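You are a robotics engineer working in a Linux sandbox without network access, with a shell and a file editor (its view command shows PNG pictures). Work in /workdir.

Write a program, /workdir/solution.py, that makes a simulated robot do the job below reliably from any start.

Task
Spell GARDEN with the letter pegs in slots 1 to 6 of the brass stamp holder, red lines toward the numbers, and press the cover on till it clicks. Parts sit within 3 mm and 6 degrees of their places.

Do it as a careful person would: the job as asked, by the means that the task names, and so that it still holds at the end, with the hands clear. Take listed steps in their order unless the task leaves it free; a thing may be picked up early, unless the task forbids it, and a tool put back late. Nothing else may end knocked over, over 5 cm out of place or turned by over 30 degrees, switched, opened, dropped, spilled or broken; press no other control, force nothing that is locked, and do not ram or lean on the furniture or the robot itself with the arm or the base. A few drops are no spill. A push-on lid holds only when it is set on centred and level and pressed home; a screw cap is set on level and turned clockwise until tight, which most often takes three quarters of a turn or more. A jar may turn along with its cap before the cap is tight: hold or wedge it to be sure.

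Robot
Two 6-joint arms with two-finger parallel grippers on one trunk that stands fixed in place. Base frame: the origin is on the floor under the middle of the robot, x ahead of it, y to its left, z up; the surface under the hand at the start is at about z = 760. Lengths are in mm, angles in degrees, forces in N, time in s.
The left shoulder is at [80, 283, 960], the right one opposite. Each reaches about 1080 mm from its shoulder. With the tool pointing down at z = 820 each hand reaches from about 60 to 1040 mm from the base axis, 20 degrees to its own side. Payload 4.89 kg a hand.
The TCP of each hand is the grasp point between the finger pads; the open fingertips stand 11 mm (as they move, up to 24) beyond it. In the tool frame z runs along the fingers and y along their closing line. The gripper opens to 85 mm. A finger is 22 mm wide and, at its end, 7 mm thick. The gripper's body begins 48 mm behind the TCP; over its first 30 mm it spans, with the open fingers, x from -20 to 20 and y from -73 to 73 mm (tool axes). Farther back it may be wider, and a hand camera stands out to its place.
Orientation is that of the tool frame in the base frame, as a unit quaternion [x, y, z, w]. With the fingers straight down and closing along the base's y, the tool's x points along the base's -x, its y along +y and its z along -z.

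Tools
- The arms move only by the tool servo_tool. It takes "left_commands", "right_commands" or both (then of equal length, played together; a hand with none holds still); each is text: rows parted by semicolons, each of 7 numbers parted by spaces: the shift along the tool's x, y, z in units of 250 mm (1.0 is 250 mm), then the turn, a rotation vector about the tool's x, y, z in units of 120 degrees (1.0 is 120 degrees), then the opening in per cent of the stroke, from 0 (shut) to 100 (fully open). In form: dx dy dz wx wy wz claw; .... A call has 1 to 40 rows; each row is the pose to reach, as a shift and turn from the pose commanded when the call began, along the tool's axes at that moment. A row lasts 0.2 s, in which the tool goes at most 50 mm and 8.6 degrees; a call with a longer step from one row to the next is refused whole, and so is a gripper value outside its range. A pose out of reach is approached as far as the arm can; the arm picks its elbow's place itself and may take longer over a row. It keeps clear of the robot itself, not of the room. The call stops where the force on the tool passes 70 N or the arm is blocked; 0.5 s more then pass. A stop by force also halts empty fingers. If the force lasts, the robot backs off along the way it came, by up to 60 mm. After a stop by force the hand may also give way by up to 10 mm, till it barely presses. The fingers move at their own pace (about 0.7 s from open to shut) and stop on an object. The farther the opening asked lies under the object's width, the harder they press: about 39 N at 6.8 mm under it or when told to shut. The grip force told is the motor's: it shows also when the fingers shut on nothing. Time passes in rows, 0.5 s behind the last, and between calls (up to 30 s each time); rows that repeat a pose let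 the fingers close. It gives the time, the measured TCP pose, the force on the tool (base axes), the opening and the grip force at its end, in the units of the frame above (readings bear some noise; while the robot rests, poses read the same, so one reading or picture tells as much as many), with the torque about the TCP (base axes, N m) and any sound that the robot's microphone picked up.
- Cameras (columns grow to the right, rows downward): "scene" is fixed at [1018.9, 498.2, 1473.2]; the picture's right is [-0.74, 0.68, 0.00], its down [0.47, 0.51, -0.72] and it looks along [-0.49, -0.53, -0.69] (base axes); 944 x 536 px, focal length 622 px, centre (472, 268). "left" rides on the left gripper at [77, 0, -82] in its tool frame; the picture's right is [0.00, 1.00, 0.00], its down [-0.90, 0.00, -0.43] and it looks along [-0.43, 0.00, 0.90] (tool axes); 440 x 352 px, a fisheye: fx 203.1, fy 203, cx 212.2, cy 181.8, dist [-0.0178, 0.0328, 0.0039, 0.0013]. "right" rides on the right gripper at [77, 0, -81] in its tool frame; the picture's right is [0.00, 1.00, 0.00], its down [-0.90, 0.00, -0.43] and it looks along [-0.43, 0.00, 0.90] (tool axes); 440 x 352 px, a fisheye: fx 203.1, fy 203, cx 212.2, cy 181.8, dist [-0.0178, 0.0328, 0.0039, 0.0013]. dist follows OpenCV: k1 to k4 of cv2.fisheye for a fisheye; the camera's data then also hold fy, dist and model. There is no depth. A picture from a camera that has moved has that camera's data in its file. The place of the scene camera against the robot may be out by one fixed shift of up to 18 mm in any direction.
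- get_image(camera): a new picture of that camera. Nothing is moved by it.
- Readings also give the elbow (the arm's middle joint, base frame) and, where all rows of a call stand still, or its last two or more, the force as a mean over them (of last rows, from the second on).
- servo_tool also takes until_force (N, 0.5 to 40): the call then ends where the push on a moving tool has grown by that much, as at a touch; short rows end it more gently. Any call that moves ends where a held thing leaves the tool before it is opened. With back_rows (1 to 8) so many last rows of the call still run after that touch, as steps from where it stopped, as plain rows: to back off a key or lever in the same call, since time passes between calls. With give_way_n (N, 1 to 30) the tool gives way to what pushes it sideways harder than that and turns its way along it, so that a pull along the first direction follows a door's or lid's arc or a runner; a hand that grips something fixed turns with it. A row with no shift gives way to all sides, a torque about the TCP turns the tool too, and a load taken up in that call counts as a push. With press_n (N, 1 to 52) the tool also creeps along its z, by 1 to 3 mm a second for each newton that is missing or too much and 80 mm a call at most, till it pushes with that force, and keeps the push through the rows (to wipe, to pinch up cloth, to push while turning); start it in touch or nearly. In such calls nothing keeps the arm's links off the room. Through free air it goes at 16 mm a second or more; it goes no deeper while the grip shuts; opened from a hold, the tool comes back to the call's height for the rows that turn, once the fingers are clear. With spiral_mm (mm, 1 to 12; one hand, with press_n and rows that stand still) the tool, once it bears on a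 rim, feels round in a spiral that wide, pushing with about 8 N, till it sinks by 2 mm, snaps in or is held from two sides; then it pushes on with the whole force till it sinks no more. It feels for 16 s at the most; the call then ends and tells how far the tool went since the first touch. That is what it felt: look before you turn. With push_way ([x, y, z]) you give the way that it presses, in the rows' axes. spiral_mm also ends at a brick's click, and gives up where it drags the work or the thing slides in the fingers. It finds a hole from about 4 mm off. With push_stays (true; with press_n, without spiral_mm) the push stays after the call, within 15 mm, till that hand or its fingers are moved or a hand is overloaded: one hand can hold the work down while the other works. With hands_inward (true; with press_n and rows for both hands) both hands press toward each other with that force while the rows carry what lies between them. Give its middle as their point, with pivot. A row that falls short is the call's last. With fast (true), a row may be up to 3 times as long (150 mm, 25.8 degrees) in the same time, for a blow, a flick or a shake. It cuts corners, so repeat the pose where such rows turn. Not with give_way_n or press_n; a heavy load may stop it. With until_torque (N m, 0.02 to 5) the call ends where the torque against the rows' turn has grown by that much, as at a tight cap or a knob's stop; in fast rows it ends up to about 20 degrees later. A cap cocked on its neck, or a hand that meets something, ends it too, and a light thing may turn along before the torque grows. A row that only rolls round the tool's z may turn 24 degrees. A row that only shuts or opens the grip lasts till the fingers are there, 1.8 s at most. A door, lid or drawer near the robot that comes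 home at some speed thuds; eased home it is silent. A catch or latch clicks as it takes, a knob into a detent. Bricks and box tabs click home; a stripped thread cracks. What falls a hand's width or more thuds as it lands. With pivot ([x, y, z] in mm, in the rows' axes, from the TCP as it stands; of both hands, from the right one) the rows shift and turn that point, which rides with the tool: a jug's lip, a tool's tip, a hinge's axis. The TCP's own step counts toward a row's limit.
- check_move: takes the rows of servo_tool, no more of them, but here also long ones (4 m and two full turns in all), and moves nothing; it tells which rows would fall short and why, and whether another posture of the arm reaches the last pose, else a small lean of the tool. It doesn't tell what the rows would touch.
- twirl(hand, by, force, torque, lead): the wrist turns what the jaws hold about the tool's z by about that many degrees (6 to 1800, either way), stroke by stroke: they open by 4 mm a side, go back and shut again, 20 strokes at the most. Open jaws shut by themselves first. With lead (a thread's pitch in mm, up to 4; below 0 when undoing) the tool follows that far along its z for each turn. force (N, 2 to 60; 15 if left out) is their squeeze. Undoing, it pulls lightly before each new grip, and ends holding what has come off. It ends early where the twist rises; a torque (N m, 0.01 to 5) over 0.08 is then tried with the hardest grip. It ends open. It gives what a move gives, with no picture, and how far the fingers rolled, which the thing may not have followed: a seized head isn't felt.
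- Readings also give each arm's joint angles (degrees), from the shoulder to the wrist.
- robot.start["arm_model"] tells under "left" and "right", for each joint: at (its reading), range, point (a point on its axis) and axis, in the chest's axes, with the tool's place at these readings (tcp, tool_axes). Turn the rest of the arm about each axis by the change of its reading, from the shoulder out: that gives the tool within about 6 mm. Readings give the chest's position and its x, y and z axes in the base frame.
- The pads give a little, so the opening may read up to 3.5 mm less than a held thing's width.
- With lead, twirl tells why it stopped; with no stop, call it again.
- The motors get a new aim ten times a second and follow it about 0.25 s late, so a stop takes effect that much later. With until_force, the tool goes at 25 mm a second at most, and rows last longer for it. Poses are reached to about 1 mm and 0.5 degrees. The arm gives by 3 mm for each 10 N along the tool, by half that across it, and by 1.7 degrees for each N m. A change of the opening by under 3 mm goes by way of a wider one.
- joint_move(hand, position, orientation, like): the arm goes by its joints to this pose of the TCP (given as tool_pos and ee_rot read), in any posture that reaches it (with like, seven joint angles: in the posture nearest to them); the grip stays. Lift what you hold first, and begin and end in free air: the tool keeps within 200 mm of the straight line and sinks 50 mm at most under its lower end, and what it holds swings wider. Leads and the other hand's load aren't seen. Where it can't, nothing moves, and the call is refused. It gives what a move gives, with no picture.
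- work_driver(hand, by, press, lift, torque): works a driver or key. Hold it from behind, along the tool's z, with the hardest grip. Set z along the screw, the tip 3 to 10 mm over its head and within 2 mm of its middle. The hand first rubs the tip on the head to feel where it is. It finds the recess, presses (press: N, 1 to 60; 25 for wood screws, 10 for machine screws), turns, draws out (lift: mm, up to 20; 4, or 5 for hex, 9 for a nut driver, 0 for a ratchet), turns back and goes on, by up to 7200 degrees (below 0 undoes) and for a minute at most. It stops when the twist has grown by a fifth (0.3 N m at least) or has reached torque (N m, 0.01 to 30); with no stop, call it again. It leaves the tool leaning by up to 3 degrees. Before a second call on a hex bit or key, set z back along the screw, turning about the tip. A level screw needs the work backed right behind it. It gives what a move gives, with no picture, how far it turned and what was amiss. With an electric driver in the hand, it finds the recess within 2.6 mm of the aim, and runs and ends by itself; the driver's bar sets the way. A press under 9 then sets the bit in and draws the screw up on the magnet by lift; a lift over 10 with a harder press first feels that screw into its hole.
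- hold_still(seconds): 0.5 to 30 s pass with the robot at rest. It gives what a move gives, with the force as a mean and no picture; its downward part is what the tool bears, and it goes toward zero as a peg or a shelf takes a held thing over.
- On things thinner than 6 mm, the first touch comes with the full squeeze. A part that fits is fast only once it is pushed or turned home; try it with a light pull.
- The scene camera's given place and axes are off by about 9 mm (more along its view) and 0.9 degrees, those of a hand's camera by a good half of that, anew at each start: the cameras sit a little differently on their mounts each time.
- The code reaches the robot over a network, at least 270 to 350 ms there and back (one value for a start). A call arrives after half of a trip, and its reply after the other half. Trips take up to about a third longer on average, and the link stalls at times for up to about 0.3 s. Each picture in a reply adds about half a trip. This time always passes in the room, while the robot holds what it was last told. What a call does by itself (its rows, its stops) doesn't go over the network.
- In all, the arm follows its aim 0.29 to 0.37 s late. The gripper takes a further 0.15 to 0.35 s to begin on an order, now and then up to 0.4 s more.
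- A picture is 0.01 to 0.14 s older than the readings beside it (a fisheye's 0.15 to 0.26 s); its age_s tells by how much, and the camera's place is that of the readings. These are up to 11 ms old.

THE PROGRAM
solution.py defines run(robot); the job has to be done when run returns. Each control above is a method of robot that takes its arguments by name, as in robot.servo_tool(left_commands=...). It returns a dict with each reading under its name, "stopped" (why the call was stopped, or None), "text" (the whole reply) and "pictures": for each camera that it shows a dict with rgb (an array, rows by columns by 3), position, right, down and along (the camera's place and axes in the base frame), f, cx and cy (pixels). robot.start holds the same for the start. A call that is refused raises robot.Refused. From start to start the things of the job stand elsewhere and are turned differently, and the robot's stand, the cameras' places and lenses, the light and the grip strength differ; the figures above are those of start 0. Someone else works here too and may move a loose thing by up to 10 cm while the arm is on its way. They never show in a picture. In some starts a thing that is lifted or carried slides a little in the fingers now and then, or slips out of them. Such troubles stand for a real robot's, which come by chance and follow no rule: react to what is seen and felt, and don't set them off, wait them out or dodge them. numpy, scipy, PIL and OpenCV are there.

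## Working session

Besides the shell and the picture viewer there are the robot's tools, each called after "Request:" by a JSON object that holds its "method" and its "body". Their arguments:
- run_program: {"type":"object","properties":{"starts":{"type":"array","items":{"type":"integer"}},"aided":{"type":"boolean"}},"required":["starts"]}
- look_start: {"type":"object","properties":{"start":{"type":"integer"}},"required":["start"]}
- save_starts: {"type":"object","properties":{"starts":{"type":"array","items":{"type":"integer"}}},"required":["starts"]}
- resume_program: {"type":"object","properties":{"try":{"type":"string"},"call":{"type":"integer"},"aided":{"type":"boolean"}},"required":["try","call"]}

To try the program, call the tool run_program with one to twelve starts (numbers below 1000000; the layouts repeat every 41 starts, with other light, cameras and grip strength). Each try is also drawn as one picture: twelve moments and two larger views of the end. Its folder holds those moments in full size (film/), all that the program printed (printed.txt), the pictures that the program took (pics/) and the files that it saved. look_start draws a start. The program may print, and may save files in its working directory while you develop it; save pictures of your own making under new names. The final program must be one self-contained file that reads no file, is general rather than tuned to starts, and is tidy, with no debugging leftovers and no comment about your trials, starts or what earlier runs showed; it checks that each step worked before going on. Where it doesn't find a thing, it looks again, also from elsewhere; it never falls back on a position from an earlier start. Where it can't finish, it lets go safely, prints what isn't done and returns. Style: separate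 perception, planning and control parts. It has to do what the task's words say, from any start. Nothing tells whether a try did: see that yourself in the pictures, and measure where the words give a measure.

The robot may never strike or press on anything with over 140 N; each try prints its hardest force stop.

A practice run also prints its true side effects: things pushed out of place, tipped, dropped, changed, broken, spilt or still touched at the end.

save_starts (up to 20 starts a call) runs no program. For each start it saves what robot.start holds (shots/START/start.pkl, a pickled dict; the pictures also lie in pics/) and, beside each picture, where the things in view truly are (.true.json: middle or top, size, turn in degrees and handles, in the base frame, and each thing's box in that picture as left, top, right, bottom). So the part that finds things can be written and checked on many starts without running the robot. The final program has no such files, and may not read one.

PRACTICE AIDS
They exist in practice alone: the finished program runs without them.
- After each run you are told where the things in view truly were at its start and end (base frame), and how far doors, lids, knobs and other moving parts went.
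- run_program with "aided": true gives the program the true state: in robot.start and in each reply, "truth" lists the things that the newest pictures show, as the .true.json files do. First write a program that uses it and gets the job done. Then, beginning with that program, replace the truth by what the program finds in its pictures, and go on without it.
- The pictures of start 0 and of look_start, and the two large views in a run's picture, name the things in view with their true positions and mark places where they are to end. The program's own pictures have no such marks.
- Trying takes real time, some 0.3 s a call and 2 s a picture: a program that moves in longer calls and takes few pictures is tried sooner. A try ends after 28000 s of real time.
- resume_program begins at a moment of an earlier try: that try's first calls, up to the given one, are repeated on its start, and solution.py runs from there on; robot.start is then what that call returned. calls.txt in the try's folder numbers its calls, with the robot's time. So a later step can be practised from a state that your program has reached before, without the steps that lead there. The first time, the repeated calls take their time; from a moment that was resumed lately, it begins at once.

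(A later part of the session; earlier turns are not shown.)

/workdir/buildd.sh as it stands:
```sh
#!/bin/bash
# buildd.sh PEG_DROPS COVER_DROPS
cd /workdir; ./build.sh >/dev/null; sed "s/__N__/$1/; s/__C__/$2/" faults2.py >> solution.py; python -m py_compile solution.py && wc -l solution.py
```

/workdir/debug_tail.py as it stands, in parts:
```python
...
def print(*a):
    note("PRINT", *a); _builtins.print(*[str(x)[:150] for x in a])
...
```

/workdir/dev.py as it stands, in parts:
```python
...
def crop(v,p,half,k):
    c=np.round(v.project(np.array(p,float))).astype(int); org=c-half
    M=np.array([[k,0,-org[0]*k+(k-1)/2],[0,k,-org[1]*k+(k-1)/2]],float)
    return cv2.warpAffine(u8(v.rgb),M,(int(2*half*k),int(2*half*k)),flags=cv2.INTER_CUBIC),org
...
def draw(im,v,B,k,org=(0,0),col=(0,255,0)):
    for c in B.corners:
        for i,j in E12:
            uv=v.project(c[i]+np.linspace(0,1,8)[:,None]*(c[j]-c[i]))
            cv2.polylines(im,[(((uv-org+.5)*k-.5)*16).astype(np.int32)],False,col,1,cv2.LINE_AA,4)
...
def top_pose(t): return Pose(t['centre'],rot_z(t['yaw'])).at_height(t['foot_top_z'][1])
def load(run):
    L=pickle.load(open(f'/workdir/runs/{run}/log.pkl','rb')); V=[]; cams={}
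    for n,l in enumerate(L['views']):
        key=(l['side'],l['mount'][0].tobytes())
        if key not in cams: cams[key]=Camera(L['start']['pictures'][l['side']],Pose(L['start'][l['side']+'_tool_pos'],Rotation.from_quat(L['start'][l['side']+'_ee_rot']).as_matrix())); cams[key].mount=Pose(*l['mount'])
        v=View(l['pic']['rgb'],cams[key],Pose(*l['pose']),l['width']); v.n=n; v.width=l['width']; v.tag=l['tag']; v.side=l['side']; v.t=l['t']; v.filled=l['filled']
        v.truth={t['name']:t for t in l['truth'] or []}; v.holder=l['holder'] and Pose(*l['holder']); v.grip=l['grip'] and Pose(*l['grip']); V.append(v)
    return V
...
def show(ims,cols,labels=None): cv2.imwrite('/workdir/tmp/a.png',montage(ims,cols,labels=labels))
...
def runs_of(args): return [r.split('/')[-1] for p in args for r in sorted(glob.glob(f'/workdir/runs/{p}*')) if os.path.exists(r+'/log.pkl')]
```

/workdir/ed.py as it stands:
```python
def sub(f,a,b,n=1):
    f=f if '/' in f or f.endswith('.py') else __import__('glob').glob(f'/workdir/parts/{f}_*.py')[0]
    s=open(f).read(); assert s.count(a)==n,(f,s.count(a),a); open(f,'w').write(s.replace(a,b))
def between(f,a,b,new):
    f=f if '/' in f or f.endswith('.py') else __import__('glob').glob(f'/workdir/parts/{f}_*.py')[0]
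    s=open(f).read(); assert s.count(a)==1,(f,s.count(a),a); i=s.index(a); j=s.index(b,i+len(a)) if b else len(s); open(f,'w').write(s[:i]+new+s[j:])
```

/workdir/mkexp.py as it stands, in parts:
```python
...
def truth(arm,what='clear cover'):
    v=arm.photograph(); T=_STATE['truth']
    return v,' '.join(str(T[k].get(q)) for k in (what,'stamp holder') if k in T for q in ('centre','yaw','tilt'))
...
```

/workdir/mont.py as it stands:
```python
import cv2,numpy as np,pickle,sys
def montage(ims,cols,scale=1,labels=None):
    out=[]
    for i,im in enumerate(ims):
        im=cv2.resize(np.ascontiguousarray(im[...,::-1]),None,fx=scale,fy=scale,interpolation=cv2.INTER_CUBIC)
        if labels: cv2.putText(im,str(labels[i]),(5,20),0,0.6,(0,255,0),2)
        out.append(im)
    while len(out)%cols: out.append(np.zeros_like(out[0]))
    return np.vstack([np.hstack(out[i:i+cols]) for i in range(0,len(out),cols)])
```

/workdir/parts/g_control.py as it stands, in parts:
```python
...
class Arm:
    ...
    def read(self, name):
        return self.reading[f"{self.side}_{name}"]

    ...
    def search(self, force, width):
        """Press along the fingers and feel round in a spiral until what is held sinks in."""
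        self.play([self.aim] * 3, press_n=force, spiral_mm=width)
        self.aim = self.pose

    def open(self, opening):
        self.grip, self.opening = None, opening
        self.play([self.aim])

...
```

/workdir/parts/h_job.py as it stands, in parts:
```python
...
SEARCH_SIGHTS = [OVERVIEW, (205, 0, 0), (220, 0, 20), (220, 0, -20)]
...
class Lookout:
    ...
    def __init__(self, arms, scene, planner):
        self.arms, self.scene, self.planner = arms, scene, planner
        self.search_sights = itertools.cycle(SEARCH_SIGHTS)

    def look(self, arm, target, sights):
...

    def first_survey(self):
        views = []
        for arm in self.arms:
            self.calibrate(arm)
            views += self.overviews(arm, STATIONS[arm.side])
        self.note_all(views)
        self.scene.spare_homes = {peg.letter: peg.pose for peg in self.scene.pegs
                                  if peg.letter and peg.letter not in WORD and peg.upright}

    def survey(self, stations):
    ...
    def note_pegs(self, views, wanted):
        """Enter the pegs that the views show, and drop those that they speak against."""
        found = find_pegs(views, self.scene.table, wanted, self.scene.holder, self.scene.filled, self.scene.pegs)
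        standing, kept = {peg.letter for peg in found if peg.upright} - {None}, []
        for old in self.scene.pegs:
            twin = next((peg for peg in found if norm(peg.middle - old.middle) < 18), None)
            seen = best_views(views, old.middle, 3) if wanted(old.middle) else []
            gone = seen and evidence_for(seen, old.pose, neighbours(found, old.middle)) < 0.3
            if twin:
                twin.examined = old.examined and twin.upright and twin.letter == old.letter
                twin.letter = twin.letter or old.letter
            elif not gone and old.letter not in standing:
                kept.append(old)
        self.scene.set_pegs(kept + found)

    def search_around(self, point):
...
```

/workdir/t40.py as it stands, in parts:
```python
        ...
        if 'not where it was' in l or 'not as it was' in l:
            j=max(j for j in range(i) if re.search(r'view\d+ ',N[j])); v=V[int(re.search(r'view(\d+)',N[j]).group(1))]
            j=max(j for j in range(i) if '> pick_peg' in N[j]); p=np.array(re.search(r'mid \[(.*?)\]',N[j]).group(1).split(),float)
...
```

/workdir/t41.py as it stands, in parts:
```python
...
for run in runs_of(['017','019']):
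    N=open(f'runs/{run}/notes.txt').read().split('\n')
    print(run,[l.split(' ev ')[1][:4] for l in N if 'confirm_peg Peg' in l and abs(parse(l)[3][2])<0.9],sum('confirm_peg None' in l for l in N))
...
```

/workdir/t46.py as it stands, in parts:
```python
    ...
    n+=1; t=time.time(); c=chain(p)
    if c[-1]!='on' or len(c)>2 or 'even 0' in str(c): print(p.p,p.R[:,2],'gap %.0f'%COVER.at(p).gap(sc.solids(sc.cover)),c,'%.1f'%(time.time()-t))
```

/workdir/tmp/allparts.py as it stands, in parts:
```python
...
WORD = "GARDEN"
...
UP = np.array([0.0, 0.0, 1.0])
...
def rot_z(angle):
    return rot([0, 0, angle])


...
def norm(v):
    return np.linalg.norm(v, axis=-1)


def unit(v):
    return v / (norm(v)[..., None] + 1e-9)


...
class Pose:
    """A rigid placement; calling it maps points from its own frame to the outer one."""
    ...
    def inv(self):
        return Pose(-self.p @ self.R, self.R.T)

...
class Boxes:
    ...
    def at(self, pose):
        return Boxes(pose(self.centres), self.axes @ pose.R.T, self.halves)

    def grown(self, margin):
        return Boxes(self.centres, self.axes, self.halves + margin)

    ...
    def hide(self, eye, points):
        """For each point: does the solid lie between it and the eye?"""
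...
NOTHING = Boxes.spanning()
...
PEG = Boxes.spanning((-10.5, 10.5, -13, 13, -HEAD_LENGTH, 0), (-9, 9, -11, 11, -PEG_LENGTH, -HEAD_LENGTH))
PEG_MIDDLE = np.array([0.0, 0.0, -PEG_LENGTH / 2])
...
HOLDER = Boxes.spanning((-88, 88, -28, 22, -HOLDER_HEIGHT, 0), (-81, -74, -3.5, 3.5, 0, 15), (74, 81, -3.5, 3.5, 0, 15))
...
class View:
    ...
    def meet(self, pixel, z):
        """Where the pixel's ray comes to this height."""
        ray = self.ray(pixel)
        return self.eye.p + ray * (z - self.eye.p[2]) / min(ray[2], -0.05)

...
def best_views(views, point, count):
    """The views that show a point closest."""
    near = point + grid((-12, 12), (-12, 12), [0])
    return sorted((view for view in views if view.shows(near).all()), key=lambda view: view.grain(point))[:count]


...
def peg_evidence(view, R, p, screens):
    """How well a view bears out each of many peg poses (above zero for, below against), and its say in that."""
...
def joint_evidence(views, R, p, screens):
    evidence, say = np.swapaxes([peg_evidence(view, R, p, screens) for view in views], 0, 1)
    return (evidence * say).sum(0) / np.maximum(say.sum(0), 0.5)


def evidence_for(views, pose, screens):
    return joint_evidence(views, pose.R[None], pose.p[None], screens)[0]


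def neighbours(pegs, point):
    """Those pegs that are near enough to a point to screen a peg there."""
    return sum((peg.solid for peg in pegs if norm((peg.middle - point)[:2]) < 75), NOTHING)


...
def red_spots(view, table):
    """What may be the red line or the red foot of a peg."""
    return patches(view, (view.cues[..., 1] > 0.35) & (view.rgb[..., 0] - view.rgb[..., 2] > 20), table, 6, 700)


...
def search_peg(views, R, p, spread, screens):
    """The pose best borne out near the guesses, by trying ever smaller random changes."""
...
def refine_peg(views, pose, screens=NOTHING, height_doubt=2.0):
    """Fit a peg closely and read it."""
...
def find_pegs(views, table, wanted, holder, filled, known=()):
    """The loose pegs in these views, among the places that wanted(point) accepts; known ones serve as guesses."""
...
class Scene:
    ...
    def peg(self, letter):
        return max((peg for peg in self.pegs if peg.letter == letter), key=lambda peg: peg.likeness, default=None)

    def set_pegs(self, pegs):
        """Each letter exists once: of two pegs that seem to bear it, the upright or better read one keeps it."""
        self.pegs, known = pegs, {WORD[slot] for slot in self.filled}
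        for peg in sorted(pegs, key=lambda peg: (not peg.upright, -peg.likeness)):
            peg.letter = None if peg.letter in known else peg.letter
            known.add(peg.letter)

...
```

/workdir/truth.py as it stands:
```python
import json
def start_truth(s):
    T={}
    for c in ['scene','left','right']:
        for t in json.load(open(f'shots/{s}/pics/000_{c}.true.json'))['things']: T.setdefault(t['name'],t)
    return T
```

```bash
cd /workdir; grep -v "^ *[0-9.]* *\. \(left\|right\)" runs/055_start156/notes.txt | grep -v "view[0-9]" | cut -c1-170 | awk '/DROP E/{f=1} f{print; n++} n>110{exit}'
```

```text
 804.5  PRINT set_letter: DROP E at [610. 250. 883.]
 804.5  > search_around [[609.7 249.9 882.9]]
 813.0    < letters_seated {0: np.float64(-0.16258062932096268), 1: np.float64(-0.10689917912108993), 2: np.float64(-0.04597385879324722)} cpu 0.0
 813.0    < letters_seated {0: np.float64(0.9564185042834703), 1: np.float64(0.9622050123642474), 2: np.float64(0.9427384572167359)} cpu 0.0
 813.0   < find_holder <[653.45  83.85 779.94] yaw -33.0 z[0. 0. 1.]> cpu 0.2
 813.0   < find_pegs [Peg(S mid [672.04 311.9  786.34] yaw 166.7 z[0. 0. 1.] like 0.97 ev 1.12)
            Peg(T mid [614.26 354.28 786.16] yaw -12.9 z[0. 0. 1.] like 0.96 ev 0.83)
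            Peg(None mid [632.66 313.24 776.8 ] yaw 141.6 z[ 0.92  0.36 -0.11] like 0.00 ev 0.90)] cpu 3.5
 813.0  > set_letter [4]
 813.0   > candidate [E]
 813.0    > examine [Peg(None mid [632.66 313.24 776.8 ] yaw 141.6 z[ 0.92  0.36 -0.11] like 0.00 ev 0.90)]
 843.3     < find_pegs [Peg(S mid [671.89 311.59 786.71] yaw 167.4 z[0. 0. 1.] like 0.99 ev 1.30)
            Peg(T mid [614.09 353.66 786.63] yaw -13.5 z[0. 0. 1.] like 0.98 ev 0.89)] cpu 1.7
 843.3    > survey [{'left': [(700, -20), (560, 150), (850, 150), (700, 350), (560, 540), (780, 560)], 'right': [(560, -40), (850, -40), (700, -240), (560, -460), (800, -
 893.9     < find_cover <[ 569.72 -195.02  787.75] yaw 173.9 z[-0.06  0.01  1.  ]> cpu 13.3
 893.9     < find_pegs [Peg(S mid [671.88 312.3  786.11] yaw 166.8 z[0. 0. 1.] like 0.98 ev 0.83)
            Peg(N mid [623.92 -50.   786.51] yaw 172.6 z[0. 0. 1.] like 0.98 ev 1.45)
            Peg(T mid [613.73 353.99 785.75] yaw -11.1 z[0. 0. 1.] like 0.96 ev 0.70)
            Peg(B mid [ 574.9  -140.06  786.35] yaw 93.8 z[0. 0. 1.] like 0.97 ev 1.03)
            Peg(None mid [635.06 312.86 775.37] yaw 146.5 z[ 0.94  0.33 -0.05] like 0.00 ev 0.61)] cpu 11.7
 893.9    > examine [Peg(None mid [635.06 312.86 775.37] yaw 146.5 z[ 0.94  0.33 -0.05] like 0.00 ev 0.61)]
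 952.0     < find_pegs [Peg(S mid [671.94 311.44 786.86] yaw 167.6 z[0. 0. 1.] like 0.99 ev 1.28)
            Peg(T mid [614.15 353.44 786.85] yaw -13.2 z[0. 0. 1.] like 0.97 ev 0.84)] cpu 2.2
 952.0    > survey [{'left': [(805, 60), (615, 60), (615, 250), (805, 250), (805, 440), (615, 440)], 'right': [(805, -130), (615, -130), (615, -340), (805, -340)]}]
 992.6     < find_cover <[ 570.18 -195.3   787.51] yaw 173.8 z[-0.05  0.01  1.  ]> cpu 11.5
 992.6     < find_pegs [Peg(S mid [672.55 312.61 786.32] yaw 168.8 z[0. 0. 1.] like 0.98 ev 0.89)
            Peg(B mid [ 575.1  -140.09  786.42] yaw 92.8 z[0. 0. 1.] like 0.98 ev 1.26)
            Peg(N mid [624.15 -50.06 786.17] yaw 174.1 z[0. 0. 1.] like 0.96 ev 1.22)
            Peg(T mid [614.3  353.76 786.16] yaw -13.9 z[0. 0. 1.] like 0.94 ev 0.68)
            Peg(None mid [633.84 312.02 776.63] yaw -171.6 z[ 0.95  0.3  -0.11] like 0.00 ev 0.87)] cpu 6.4
 992.6    > examine [Peg(None mid [633.84 312.02 776.63] yaw -171.6 z[ 0.95  0.3  -0.11] like 0.00 ev 0.87)]
1042.8     < find_pegs [Peg(S mid [672.02 311.51 786.61] yaw 167.5 z[0. 0. 1.] like 0.99 ev 1.31)
            Peg(T mid [614.15 353.68 786.6 ] yaw -13.6 z[0. 0. 1.] like 0.98 ev 0.88)] cpu 1.9
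1042.8  PRINT set_letter: the peg E is not to be seen
1042.8  > set_letter [5]
1042.8   > candidate [N]
1042.8   < candidate Peg(N mid [624.15 -50.06 786.17] yaw 174.1 z[0. 0. 1.] like 0.96 ev 1.22) cpu 0.0
1042.8   > pick_peg [Peg(N mid [624.15 -50.06 786.17] yaw 174.1 z[0. 0. 1.] like 0.96 ev 1.22)
            Pickup(right w26 open 38 cost 2.3 <[ 0.    0.   13.01] yaw -0.0 z[ 0.  0. -1.]>)]
1056.2    < confirm_peg Peg(N mid [624.25 -50.17 786.44] yaw 172.5 z[0. 0. 1.] like 0.99 ev 1.49) cpu 0.1
1056.2    > take [right <[624.25 -50.17 817.95] yaw 172.5 z[ 0.  0. -1.]>]
1061.2   < pick_peg right cpu 0.2
1061.2   > insert [right 5]
1061.2    > fit_in [right <[55.  0. 18.] yaw 0.0 z[0. 0. 1.]> 19.00 9.00]
1066.3         TRUE letter n peg [685.0, 29.0, 850.0] yaw -65.0 tilt 0 [831.0, 868.0]
1068.9         TRUE letter n peg [702.0, 52.0, 838.0] yaw -33.0 tilt 0 [819.0, 856.0]
1068.9     < find_held_peg <[701.35  51.69 856.2 ] yaw -32.7 z[0. 0. 1.]> cpu 0.0
1068.9     < track_holder <[654.23  81.76 779.94] yaw -32.9 z[0. 0. 1.]> cpu 0.1
1072.4         TRUE letter n peg [700.0, 52.0, 803.0] yaw -33.0 tilt 0 [785.0, 822.0]
1072.4     < find_held_peg <[699.85  51.9  822.09] yaw -32.4 z[0. 0. 1.]> cpu 0.0
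1072.4     < track_holder <[654.42  81.56 779.94] yaw -32.9 z[0. 0. 1.]> cpu 0.1
1074.6         TRUE letter n peg [700.0, 52.0, 801.0] yaw -33.0 tilt 0 [783.0, 820.0]
1078.0         TRUE letter n peg [701.0, 52.0, 779.0] yaw -33.0 tilt 0 [761.0, 798.0]
1081.7    > check_seated [right 5]
1081.7     < track_holder <[654.61  81.71 779.94] yaw -33.0 z[0. 0. 1.]> cpu 0.1
1081.7  > proofread []
1088.7   < track_holder <[654.01  81.91 779.94] yaw -32.8 z[0. 0. 1.]> cpu 0.1
1088.7   < letters_seated {0: np.float64(0.983482851710509), 1: np.float64(0.9871637650427668), 2: np.float64(0.9907163879548213), 5: np.float64(0.987416548094941)} cpu 0
1088.7  > set_letter [3]
1088.7   > candidate [D]
1088.7    > survey [{'left': [(700, -20), (560, 150), (850, 150), (700, 350), (560, 540), (780, 560)], 'right': [(560, -40), (850, -40), (700, -240), (560, -460), (800, -
1134.3     < find_cover <[ 569.79 -195.44  787.41] yaw 173.9 z[-0.05  0.01  1.  ]> cpu 13.5
1134.3     < find_pegs [Peg(T mid [613.97 353.82 785.77] yaw -12.7 z[0. 0. 1.] like 0.96 ev 0.76)
            Peg(S mid [671.65 311.74 785.83] yaw 169.2 z[0. 0. 1.] like 0.94 ev 0.76)
            Peg(B mid [ 574.77 -139.77  786.14] yaw 93.2 z[0. 0. 1.] like 0.98 ev 1.32)
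            Peg(None mid [632.71 310.18 778.28] yaw 66.3 z[ 0.95  0.3  -0.08] like 0.00 ev 0.88)] cpu 11.1
1134.3    > examine [Peg(None mid [632.71 310.18 778.28] yaw 66.3 z[ 0.95  0.3  -0.08] like 0.00 ev 0.88)]
1191.1     < find_pegs [Peg(S mid [671.76 311.67 786.51] yaw 167.6 z[0. 0. 1.] like 0.99 ev 1.29)
            Peg(T mid [613.86 353.74 786.61] yaw -13.3 z[0. 0. 1.] like 0.98 ev 0.87)] cpu 2.1
1191.1    > survey [{'left': [(805, 60), (615, 60), (615, 250), (805, 250), (805, 440), (615, 440)], 'right': [(805, -130), (615, -130), (615, -340), (805, -340)]}]
1237.4     < find_cover <[ 569.96 -195.64  787.4 ] yaw 173.9 z[-0.05  0.01  1.  ]> cpu 10.6
1237.4     < find_pegs [Peg(B mid [ 574.87 -139.99  786.4 ] yaw 92.9 z[0. 0. 1.] like 0.98 ev 1.34)
            Peg(None mid [672.57 313.04 787.04] yaw 171.0 z[0. 0. 1.] like 0.95 ev 0.50)
            Peg(T mid [613.94 353.77 786.74] yaw -11.9 z[0. 0. 1.] like 0.96 ev 0.61)
            Peg(None mid [633.28 311.98 776.62] yaw 172.8 z[ 0.93  0.33 -0.15] like 0.00 ev 0.88)] cpu 6.8
1237.4    > examine [Peg(None mid [633.28 311.98 776.62] yaw 172.8 z[ 0.93  0.33 -0.15] like 0.00 ev 0.88)]
1287.5     < find_pegs [Peg(S mid [671.85 311.65 786.62] yaw 167.7 z[0. 0. 1.] like 0.99 ev 1.29)
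            Peg(T mid [613.97 353.7  786.65] yaw -13.6 z[0. 0. 1.] like 0.98 ev 0.87)] cpu 1.5
1287.5    > examine [Peg(S mid [671.85 311.65 786.62] yaw 167.7 z[0. 0. 1.] like 0.99 ev 1.29)]
1304.6     < find_pegs [Peg(T mid [614.29 354.11 786.4 ] yaw -13.7 z[0. 0. 1.] like 0.99 ev 0.81)
            Peg(S mid [672.26 312.02 786.02] yaw 167.5 z[0. 0. 1.] like 0.99 ev 1.30)] cpu 1.5
1304.6   < candidate Peg(None mid [633.28 311.98 776.62] yaw 172.8 z[ 0.93  0.33 -0.15] like 0.00 ev 0.88) cpu 54.0
1304.6   < regrip [Pickup(left w26 open 33 cost 5.2 <[-23.19   0.   -15.21] yaw 180.0 z[ 0.97 -0.    0.26]>) _] cpu 0.4
1304.6   > pick_peg [Peg(None mid [633.28 311.98 776.62] yaw 172.8 z[ 0.93  0.33 -0.15] like 0.00 ev 0.88)
            Pickup(left w26 open 33 cost 5.2 <[-23.19   0.   -15.21] yaw 180.0 z[ 0.97 -0.    0.26]>)]
1315.6    < confirm_peg None cpu 0.0
1315.6  PRINT set_letter: the peg is not where it was
1315.6  > search_around [[633.28 311.98 776.62]]
1328.5    < letters_seated {0: np.float64(0.3987697336191598), 1: np.float64(0.31987871652365063), 2: np.float64(0.10955292686395293), 5: np.float64(0.4300667329415242)} 
1328.5    < letters_seated {0: np.float64(0.9529298652219578), 1: np.float64(0.9487261360697423), 2: np.float64(0.925550123798146), 5: np.float64(0.8996053217830925)} cpu
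1328.5   < find_holder <[652.74  83.69 779.94] yaw -33.1 z[0. 0. 1.]> cpu 0.2
1328.5   < find_pegs [Peg(S mid [671.95 311.98 786.27] yaw 167.8 z[0. 0. 1.] like 0.97 ev 1.30)
            Peg(T mid [614.01 354.07 786.47] yaw -14.1 z[0. 0. 1.] like 0.97 ev 0.90)
            Peg(None mid [632.5  311.48 777.65] yaw -160.7 z[ 0.94  0.31 -0.1 ] like 0.00 ev 0.79)] cpu 1.1
1328.5  > set_letter [3]
1328.5   > candidate [D]
1328.5    > examine [Peg(None mid [632.5  311.48 777.65] yaw -160.7 z[ 0.94  0.31 -0.1 ] like 0.00 ev 0.79)]
1356.3     < find_pegs [Peg(S mid [671.88 311.7  786.73] yaw 167.7 z[0. 0. 1.] like 0.99 ev 1.29)
            Peg(T mid [614.17 353.69 786.82] yaw -13.0 z[0. 0. 1.] like 0.98 ev 0.84)] cpu 1.6
1356.3   < candidate Peg(None mid [632.5  311.48 777.65] yaw -160.7 z[ 0.94  0.31 -0.1 ] like 0.00 ev 0.79) cpu 1.8
1356.3   < regrip [Pickup(left w26 open 38 cost 5.8 <[-24.01   0.    -9.  ] yaw 180.0 z[ 1.  0. -0.]>) _] cpu 0.7
1356.3   > pick_peg [Peg(None mid [632.5  311.48 777.65] yaw -160.7 z[ 0.94  0.31 -0.1 ] like 0.00 ev 0.79)
            Pickup(left w26 open 38 cost 5.8 <[-24.01   0.    -9.  ] yaw 180.0 z[ 1.  0. -0.]>)]
1366.5    < confirm_peg Peg(None mid [634.09 312.17 773.83] yaw 4.8 z[0.95 0.3  0.01] like 0.00 ev 0.99) cpu 0.0
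1366.5    > take [left <[642.93 315.04 797.92] yaw -162.3 z[ 0.01  0.   -1.  ]>]
1372.4         TRUE letter e peg [632.0, 312.0, 778.0] yaw -13.0 tilt 90 [768.0, 789.0]
1372.4   < pick_peg left cpu 0.1
1372.4   > put_down [left]
1376.5        TRUE letter e peg [598.0, 259.0, 835.0] yaw -178.0 tilt 90 [824.0, 846.0]
1380.7        TRUE letter e peg [598.0, 257.0, 779.0] yaw -178.0 tilt 90 [768.0, 789.0]
1382.3        TRUE letter e peg [598.0, 257.0, 778.0] yaw 49.0 tilt 90 [768.0, 789.0]
```

```bash
cd /workdir; cat > tmp/q7.py <<'EOF'
from dev import *
V=load('055_start156')
G=[v for v in V if 806<v.t<846]; print([(v.n,v.tag[-25:]) for v in G])
mid=np.array([632,311,778.]); w=lambda p:norm((p-mid)[:2])<75
table=G[0].holder.p[2]-20
P=find_pegs(G[:3],table,w,G[0].holder,G[0].filled); e=[p for p in P if not p.letter][0]; others=[p for p in P if p is not e]
ims=[];lab=[]
for v in G:
    im,org=crop(v,mid,45,4.6); draw(im,v,e.solid,4.6,org); ims.append(im)
    ev,say=peg_evidence(v,e.pose.R[None],e.pose.p[None],neighbours(others,e.middle)); lab.append('%d %.2f %.2f'%(v.n,ev[0],say[0]))
for v in G[3:]: ims.append(crop(v,mid,45,4.6)[0]); lab.append('')
show(ims,3,lab)
C=G[3:]; scr=neighbours(others,e.middle)
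for roll in (0,90):
    pose=e.pose@Pose(R=rot_z(roll)); pose,s=search_peg(C,pose.R[None],pose.p[None],np.array([2,2,1,4,4,7]),scr); p=refine_peg(C,pose,scr); print(roll,s,p.middle,p.pose.R.T,p.evidence,p.letter,p.likeness)
print([ (v.n,[v.meet(s[2],table+25).round() for s in red_spots(v,table) if w(v.meet(s[2],table+25))]) for v in C])
EOF
PYTHONPATH=.:tmp:$PYTHONPATH python tmp/q7.py
```

```text
[(114, 'rch_around/overviews/look'), (115, 'rch_around/overviews/look'), (116, 'rch_around/overviews/look'), (117, 'ch/candidate/examine/look'), (118, 'ch/candidate/examine/look'), (119, 'ch/candidate/examine/look')]
0 0.420911768655394 [632.88 311.47 777.48] [[ 0.02  0.   -1.  ]
 [-0.3   0.95 -0.  ]
 [ 0.95  0.3   0.02]] 0.2915433717158639 None 0.4402875981595316
90 0.48285928195255284 [633.02 313.24 776.28] [[ 0.32 -0.94  0.06]
 [ 0.07 -0.04 -1.  ]
 [ 0.94  0.33  0.05]] 0.3388390289105769 None 0.323362795538944
[(117, [array([665., 326., 785.]), array([616., 307., 785.]), array([593., 354., 785.])]), (118, [array([682., 323., 785.]), array([611., 350., 785.]), array([616., 307., 785.])]), (119, [array([673., 309., 785.]), array([600., 337., 785.]), array([616., 307., 785.])])]
```

View /workdir/tmp/a.png

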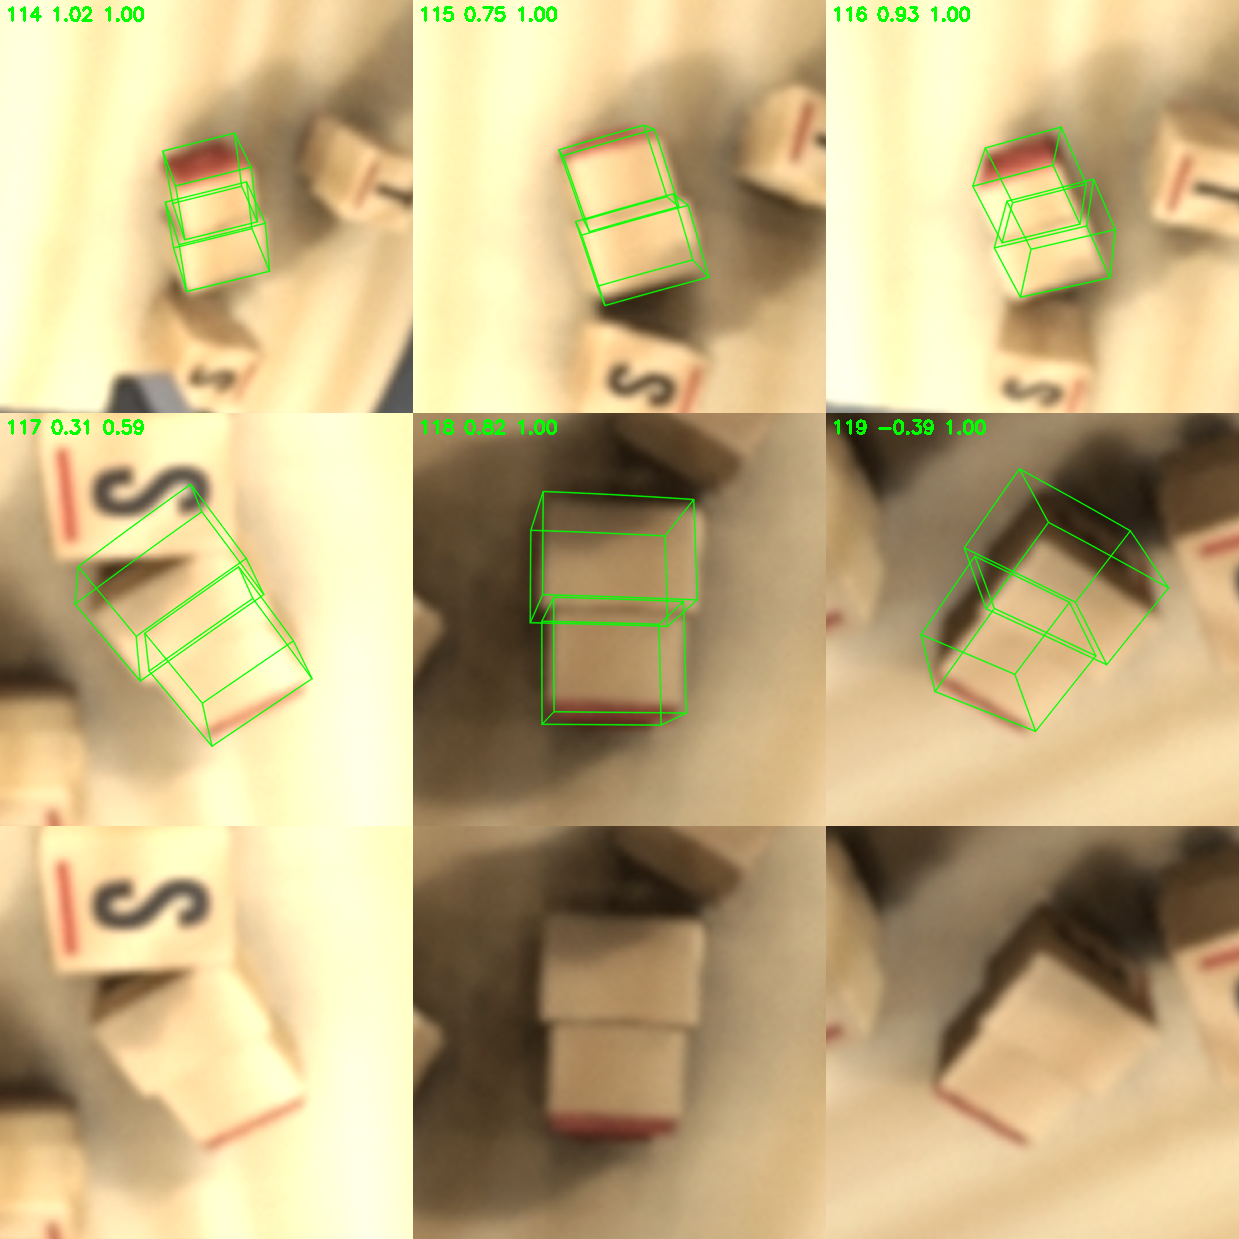

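```bash
cd /workdir; cat > tmp/reg2.py <<'EOF'
import sys,re
from dev import *
# every examine of a fallen peg: the pose before it is rebuilt by searching the views that came before
def aim(v): return v.meet((v.camera.centre[0],v.camera.centre[1]-30),772)
out=[]
for run in runs_of(sys.argv[2:]):
    V=load(run)
    if not V[0].truth: continue
    L=open(f'runs/{run}/notes.txt').read().split('\n'); n=0
    for i,l in enumerate(L):
        m=re.search(r'> examine \[Peg\((\w+) mid \[(.*?)\] yaw (\S+) z\[(.*?)\] like (\S+) ev (\S+)\)',l)
        if not m: continue
        mid=np.array(m[2].split(),float); z=unit(np.array(m[4].split(),float))
        if z[2]>0.985 or float(m[6])==0: continue
        ids=[]
        for l2 in L[i+1:i+14]:
            if 'find_pegs' in l2: break
            q=re.search(r' view(\d+) ',l2)
            if q: ids.append(int(q[1]))
        g=[V[k] for k in ids]
        if not g: continue
        n+=1
        if n>10: break
        T={}
        for v in g: T.update({k[7].upper():t for k,t in v.truth.items() if ' peg' in k})
        real=[k for k,t in T.items() if norm(mid-t['centre'])<10 and t['tilt']>10]
        scr=sum((PEG.at(top_pose(t)) for k,t in T.items() if t['tilt']<5 and norm((mid-t['centre'])[:2])<75 and WORD.find(k) not in g[0].filled),NOTHING)
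        x=unit(np.cross(UP,z)) if abs(z[2])<.98 else np.array([np.cos(np.radians(float(m[3]))),np.sin(np.radians(float(m[3]))),0]); x=unit(x-z*(x@z))
        R0=np.array([x,np.cross(z,x),z]).T
        Rs=np.array([R0@rot_z(a) for a in range(0,360,90)]); ps=mid-Rs@PEG_MIDDLE
        before=[v for v in V[:ids[0]] if 'overviews' in v.tag and 'find_holder' not in v.tag][-10:]
        b=best_views(before[-3:] if 'around' in before[-1].tag else before,mid,3) or g
        e0=joint_evidence(b,Rs,ps,scr); k=e0.argmax(); pose=Pose(ps[k],Rs[k])
        per=[evidence_for([v],pose,scr) for v in g]
        pose2,s=search_peg(g,Rs,ps,np.array([2,2,1,4,4,7]),scr); per2=[evidence_for([v],pose2,scr) for v in g]
        gap=PEG.at(pose).gap(HOLDER.at(g[0].holder))
        print(run,ids[0],'REAL' if real else 'fake',mid.round(),'z%.1f'%z[2],'ev',m[6],'old',np.array(per),'%.2f'%evidence_for(g,pose,scr),'refit',np.array(per2),'%.2f'%s,'gap %.0f'%gap,flush=True)
EOF
export PYTHONPATH=.:tmp:$PYTHONPATH OMP_NUM_THREADS=1 OPENBLAS_NUM_THREADS=1
(timeout 500 python tmp/reg2.py x 055 054 047 > tmp/r1.txt 2>&1 & sleep 4; timeout 490 python tmp/reg2.py x 032 031 030 > tmp/r2.txt 2>&1; wait); cat tmp/r1.txt tmp/r2.txt | grep fake; echo; cat tmp/r1.txt tmp/r2.txt | grep -c REAL; cat tmp/r1.txt tmp/r2.txt | grep REAL | python -c "
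import sys,re
for l in sys.stdin:
    m=re.search(r'old \[(.*?)\] (\S+) refit \[(.*?)\] (\S+)',l)
    if float(m[2])<0.6 or float(m[4])<0.75: print(l.strip())
"; grep -v "REAL\|fake" tmp/r1.txt tmp/r2.txt | tail
```

```text
055_start150 47 fake [605. -26. 794.] z0.1 ev 0.63 old [-0.5   0.12] -0.19 refit [-0.5   0.76] 0.13 gap 0
055_start150 49 fake [950. 648. 770.] z0.0 ev 1.23 old [-0.5 -0.5] -0.50 refit [-0.5 -0.5] -0.50 gap 30
055_start154 31 fake [718.  96. 785.] z0.1 ev 0.75 old [-0.12  0.68 -0.37] 0.06 refit [ 0.48  0.89 -0.13] 0.41 gap -5
055_start154 44 fake [661. 105. 787.] z0.9 ev 0.63 old [-0.1  -0.09 -0.39] -0.19 refit [ 0.58  0.5  -0.19] 0.30 gap -13
055_start156 38 fake [623.  87. 815.] z0.6 ev 0.72 old [-0.5 -0.5] -0.50 refit [-0.5 -0.5] -0.50 gap 16
055_start157 41 fake [676. 154. 785.] z0.7 ev 0.61 old [-0.5 -0.5 -0.5] -0.50 refit [ 0.25 -0.27  0.58] 0.19 gap -14
055_start157 75 fake [681. 103. 786.] z0.1 ev 0.85 old [-0.5   0.48 -0.46] -0.16 refit [ 0.85  0.58 -0.5 ] 0.31 gap -6
032_start123 48 fake [645. -31. 786.] z0.4 ev 0.73 old [ 0.11 -0.36] -0.12 refit [ 0.75 -0.02] 0.37 gap -12
032_start123 170 fake [907.  90. 764.] z-0.1 ev 0.65 old [-0.5   0.44 -0.5 ] -0.19 refit [-0.01  0.88  0.13] 0.34 gap 30
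032_start126 38 fake [623. 102. 785.] z0.7 ev 0.65 old [-0.46 -0.36 -0.5 ] -0.44 refit [1.   1.31 1.51] 1.28 gap -14
032_start126 41 fake [614.  16. 818.] z0.7 ev 0.76 old [-0.5  -0.5  -0.34] -0.45 refit [-0.5  -0.5   0.05] -0.32 gap 16
032_start133 36 fake [951. 602. 768.] z-0.0 ev 0.78 old [-0.5 -0.5] -0.50 refit [-0.5 -0.5] -0.50 gap 30
031_start114 28 fake [688.  37. 786.] z0.3 ev 0.65 old [ 0.02  0.28 -0.5 ] -0.07 refit [-0.11  0.52  0.39] 0.27 gap -8
031_start115 35 fake [ 625. -302.  770.] z-0.0 ev 1.35 old [-0.5 -0.5 -0.5] -0.50 refit [-0.5 -0.5 -0.5] -0.50 gap 30
031_start115 41 fake [652.  84. 792.] z0.2 ev 0.68 old [-0.38  0.45] 0.04 refit [0.14 0.84] 0.49 gap -2
031_start119 48 fake [682.  87. 792.] z0.2 ev 0.61 old [-0.5   0.01 -0.5 ] -0.33 refit [-0.5   0.01 -0.5 ] -0.33 gap -3
031_start121 36 fake [699.  74. 785.] z-0.0 ev 0.61 old [-0.44  0.35 -0.5 ] -0.20 refit [-0.24  0.85  1.18] 0.60 gap -8
031_start122 40 fake [949. 645. 772.] z-0.0 ev 0.92 old [-0.5 -0.5] -0.50 refit [-0.5 -0.5] -0.50 gap 30
030_start102 35 fake [628. -57. 786.] z0.7 ev 0.69 old [-0.5 -0.5 -0.5] -0.50 refit [-0.5 -0.5 -0.5] -0.50 gap -15
030_start102 38 fake [ 636. -153.  799.] z0.6 ev 0.82 old [-0.5 -0.5 -0.5] -0.50 refit [-0.5 -0.5 -0.5] -0.50 gap 0
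030_start103 33 fake [609.  57. 797.] z0.4 ev 0.83 old [ 0.36 -0.49] -0.06 refit [0.9  0.59] 0.75 gap -0
030_start107 33 fake [488. 262. 771.] z-0.0 ev 1.42 old [ 0.97 -0.5  -0.5 ] -0.01 refit [ 1.81 -0.5  -0.5 ] 0.27 gap 30
030_start109 47 fake [649.  71. 818.] z0.7 ev 0.70 old [-0.5  -0.5  -0.43] -0.48 refit [-0.5  -0.5  -0.32] -0.44 gap 17
030_start78 33 fake [658.  50. 787.] z0.5 ev 0.64 old [-0.31 -0.5  -0.36] -0.39 refit [-0.5  -0.06 -0.5 ] -0.35 gap -13

90
055_start150 44 REAL [ 568. -399.  768.] z-0.0 ev 1.45 old [-0.49  0.38 -0.38] -0.17 refit [1.67 1.39 1.32] 1.46 gap 30
055_start153 63 REAL [657. 281. 779.] z0.0 ev 1.11 old [ 0.1   0.42 -0.47] 0.01 refit [0.13 0.78 1.08] 0.71 gap 30
055_start154 60 REAL [616. 301. 779.] z-0.1 ev 0.81 old [-0.02  0.6   0.3 ] 0.29 refit [0.91 0.72 0.73] 0.78 gap 30
055_start156 33 REAL [752. 360. 770.] z0.1 ev 1.27 old [-0.5   1.24] 0.37 refit [1.3 1.3] 1.30 gap 30
055_start156 73 REAL [752. 360. 770.] z0.0 ev 1.18 old [-0.5   1.24 -0.5 ] 0.08 refit [1.31 1.34 1.52] 1.39 gap 30
055_start156 82 REAL [753. 361. 769.] z0.0 ev 1.23 old [-0.5   0.78 -0.5 ] -0.07 refit [1.4  1.35 1.48] 1.41 gap 30
055_start156 101 REAL [752. 361. 770.] z0.1 ev 1.33 old [-0.5   1.28 -0.5 ] 0.09 refit [1.39 1.37 1.58] 1.45 gap 30
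055_start156 107 REAL [754. 361. 769.] z0.0 ev 1.26 old [-0.5   0.66 -0.5 ] -0.11 refit [1.33 1.31 1.47] 1.37 gap 30
055_start156 117 REAL [633. 313. 777.] z-0.1 ev 0.90 old [ 0.09  0.68 -0.31] 0.17 refit [0.3  0.87 0.12] 0.47 gap 30
055_start156 131 REAL [635. 313. 775.] z-0.1 ev 0.61 old [ 0.17  0.34 -0.29] 0.05 refit [0.3  0.92 0.1 ] 0.48 gap 30
032_start123 34 REAL [830. 207. 772.] z0.2 ev 1.18 old [-0.45  0.98  0.19] 0.24 refit [1.81 1.21 1.75] 1.59 gap 30
032_start126 47 REAL [ 590. -312.  773.] z-0.1 ev 1.27 old [-0.14  0.67 -0.06] 0.16 refit [1.36 1.43 1.61] 1.47 gap 30
032_start126 54 REAL [ 598. -220.  777.] z0.0 ev 0.74 old [-0.39 -0.3 ] -0.35 refit [1.65 1.41] 1.53 gap 30
031_start113 42 REAL [556.  36. 771.] z0.1 ev 1.24 old [ 1.03 -0.11] 0.46 refit [1.52 1.54] 1.53 gap 30
031_start115 33 REAL [752. 360. 771.] z0.1 ev 1.38 old [-0.5   1.24] 0.37 refit [1.54 1.48] 1.51 gap 30
031_start115 38 REAL [ 641. -359.  770.] z-0.0 ev 1.34 old [0.08 1.09 0.18] 0.45 refit [1.64 1.45 1.54] 1.54 gap 30
031_start122 33 REAL [ 753. -304.  770.] z0.0 ev 1.17 old [0.56 0.14] 0.35 refit [1.97 1.72] 1.84 gap 30
031_start122 35 REAL [742. 203. 772.] z0.0 ev 1.13 old [0.44 0.37] 0.40 refit [0.99 1.28] 1.14 gap 30
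030_start107 39 REAL [507. 237. 771.] z0.0 ev 0.91 old [-0.13  0.93 -0.08] 0.24 refit [1.76 1.41 1.55] 1.57 gap 30
030_start110 41 REAL [594.  68. 770.] z-0.1 ev 1.36 old [-0.28  1.48 -0.03] 0.39 refit [1.37 1.47 1.37] 1.40 gap 30
030_start81 33 REAL [742. 202. 770.] z-0.0 ev 1.41 old [0.09 0.75] 0.42 refit [1.18 1.52] 1.35 gap 30
030_start81 37 REAL [ 596. -389.  767.] z-0.1 ev 1.43 old [-0.18  0.23 -0.5 ] -0.15 refit [2.06 1.43 1.31] 1.60 gap 30
tmp/r1.txt:Traceback (most recent call last):
tmp/r1.txt:  File "/workdir/tmp/reg2.py", line 7, in <module>
tmp/r1.txt:    V=load(run)
tmp/r1.txt:  File "/workdir/dev.py", line 46, in load
tmp/r1.txt:    if key not in cams: cams[key]=Camera(L['start']['pictures'][l['side']],Pose(L['start'][l['side']+'_tool_pos'],Rotation.from_quat(L['start'][l['side']+'_ee_rot']).as_matrix())); cams[key].mount=Pose(*l['mount'])
tmp/r1.txt:                                         ~~~~~~~~~~~~~~~~~~~~~~^^^^^^^^^^^
tmp/r1.txt:KeyError: 'left'
```

```bash
cd /workdir; cat > tmp/e5.py <<'EOF'
from ed import *
sub('h','''        self.search_sights = itertools.cycle(SEARCH_SIGHTS)
''','''        self.search_sights, self.dismissed = itertools.cycle(SEARCH_SIGHTS), []
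''')
sub('h','''    def first_survey(self):
        views = []
''','''    def first_survey(self):
        """Calibrate and look over the working area; an unread shape on the empty holder is taken for its glitter."""
        scene, views = self.scene, []
''')
sub('h','''        self.scene.spare_homes = {peg.letter: peg.pose for peg in self.scene.pegs
                                  if peg.letter and peg.letter not in WORD and peg.upright}
''','''        holder = HOLDER.at(scene.holder)
        scene.pegs = [peg for peg in scene.pegs if peg.letter or not holder.hide(peg.middle, peg.middle - 60 * UP)]
        scene.spare_homes = {peg.letter: peg.pose for peg in scene.pegs
                             if peg.letter and peg.letter not in WORD and peg.upright}
''')
sub('h','''            elif not gone and old.letter not in standing:
                kept.append(old)
        self.scene.set_pegs(kept + found)
''','''            elif old.letter not in standing and (not gone or self.recurs(old)):
                kept.append(old)
        self.scene.set_pegs(kept + found)

    def recurs(self, peg):
        """A peg that was dropped from the list and then found in the same place again is spared once."""
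        others = [place for place in self.dismissed if norm(place - peg.middle) > 8]
        again = len(others) < len(self.dismissed)
        self.dismissed = others if again else others + [peg.middle]
        return again
''')
EOF
export PYTHONPATH=.:tmp:$PYTHONPATH; python tmp/e5.py
cat > tmp/q8.py <<'EOF'
from dev import *
from truth import start_truth
# no true peg of any layout lies over the holder
for s in range(41):
    T=start_truth(s); t=T['stamp holder']; h=Pose([t['centre'][0],t['centre'][1],780],rot_z(t['yaw']))@Pose([0,3,0])
    for k,t in T.items():
        if ' peg' in k:
            m=np.array(t['centre'],float)
            if HOLDER.at(h).grown(12).hide(m,m-60*UP): print(s,k,h.inv()(m),bool(HOLDER.at(h).hide(m,m-60*UP)),bool(HOLDER.at(h).grown(4).hide(m,m-60*UP)))
print(HOLDER.centres,HOLDER.halves)
EOF
python tmp/q8.py; ./buildd.sh 3 1
```

```text
[[  0.   -3.  -10. ]
 [-77.5   0.    7.5]
 [ 77.5   0.    7.5]] [[88.  25.  10. ]
 [ 3.5  3.5  7.5]
 [ 3.5  3.5  7.5]]
2146 solution.py
```

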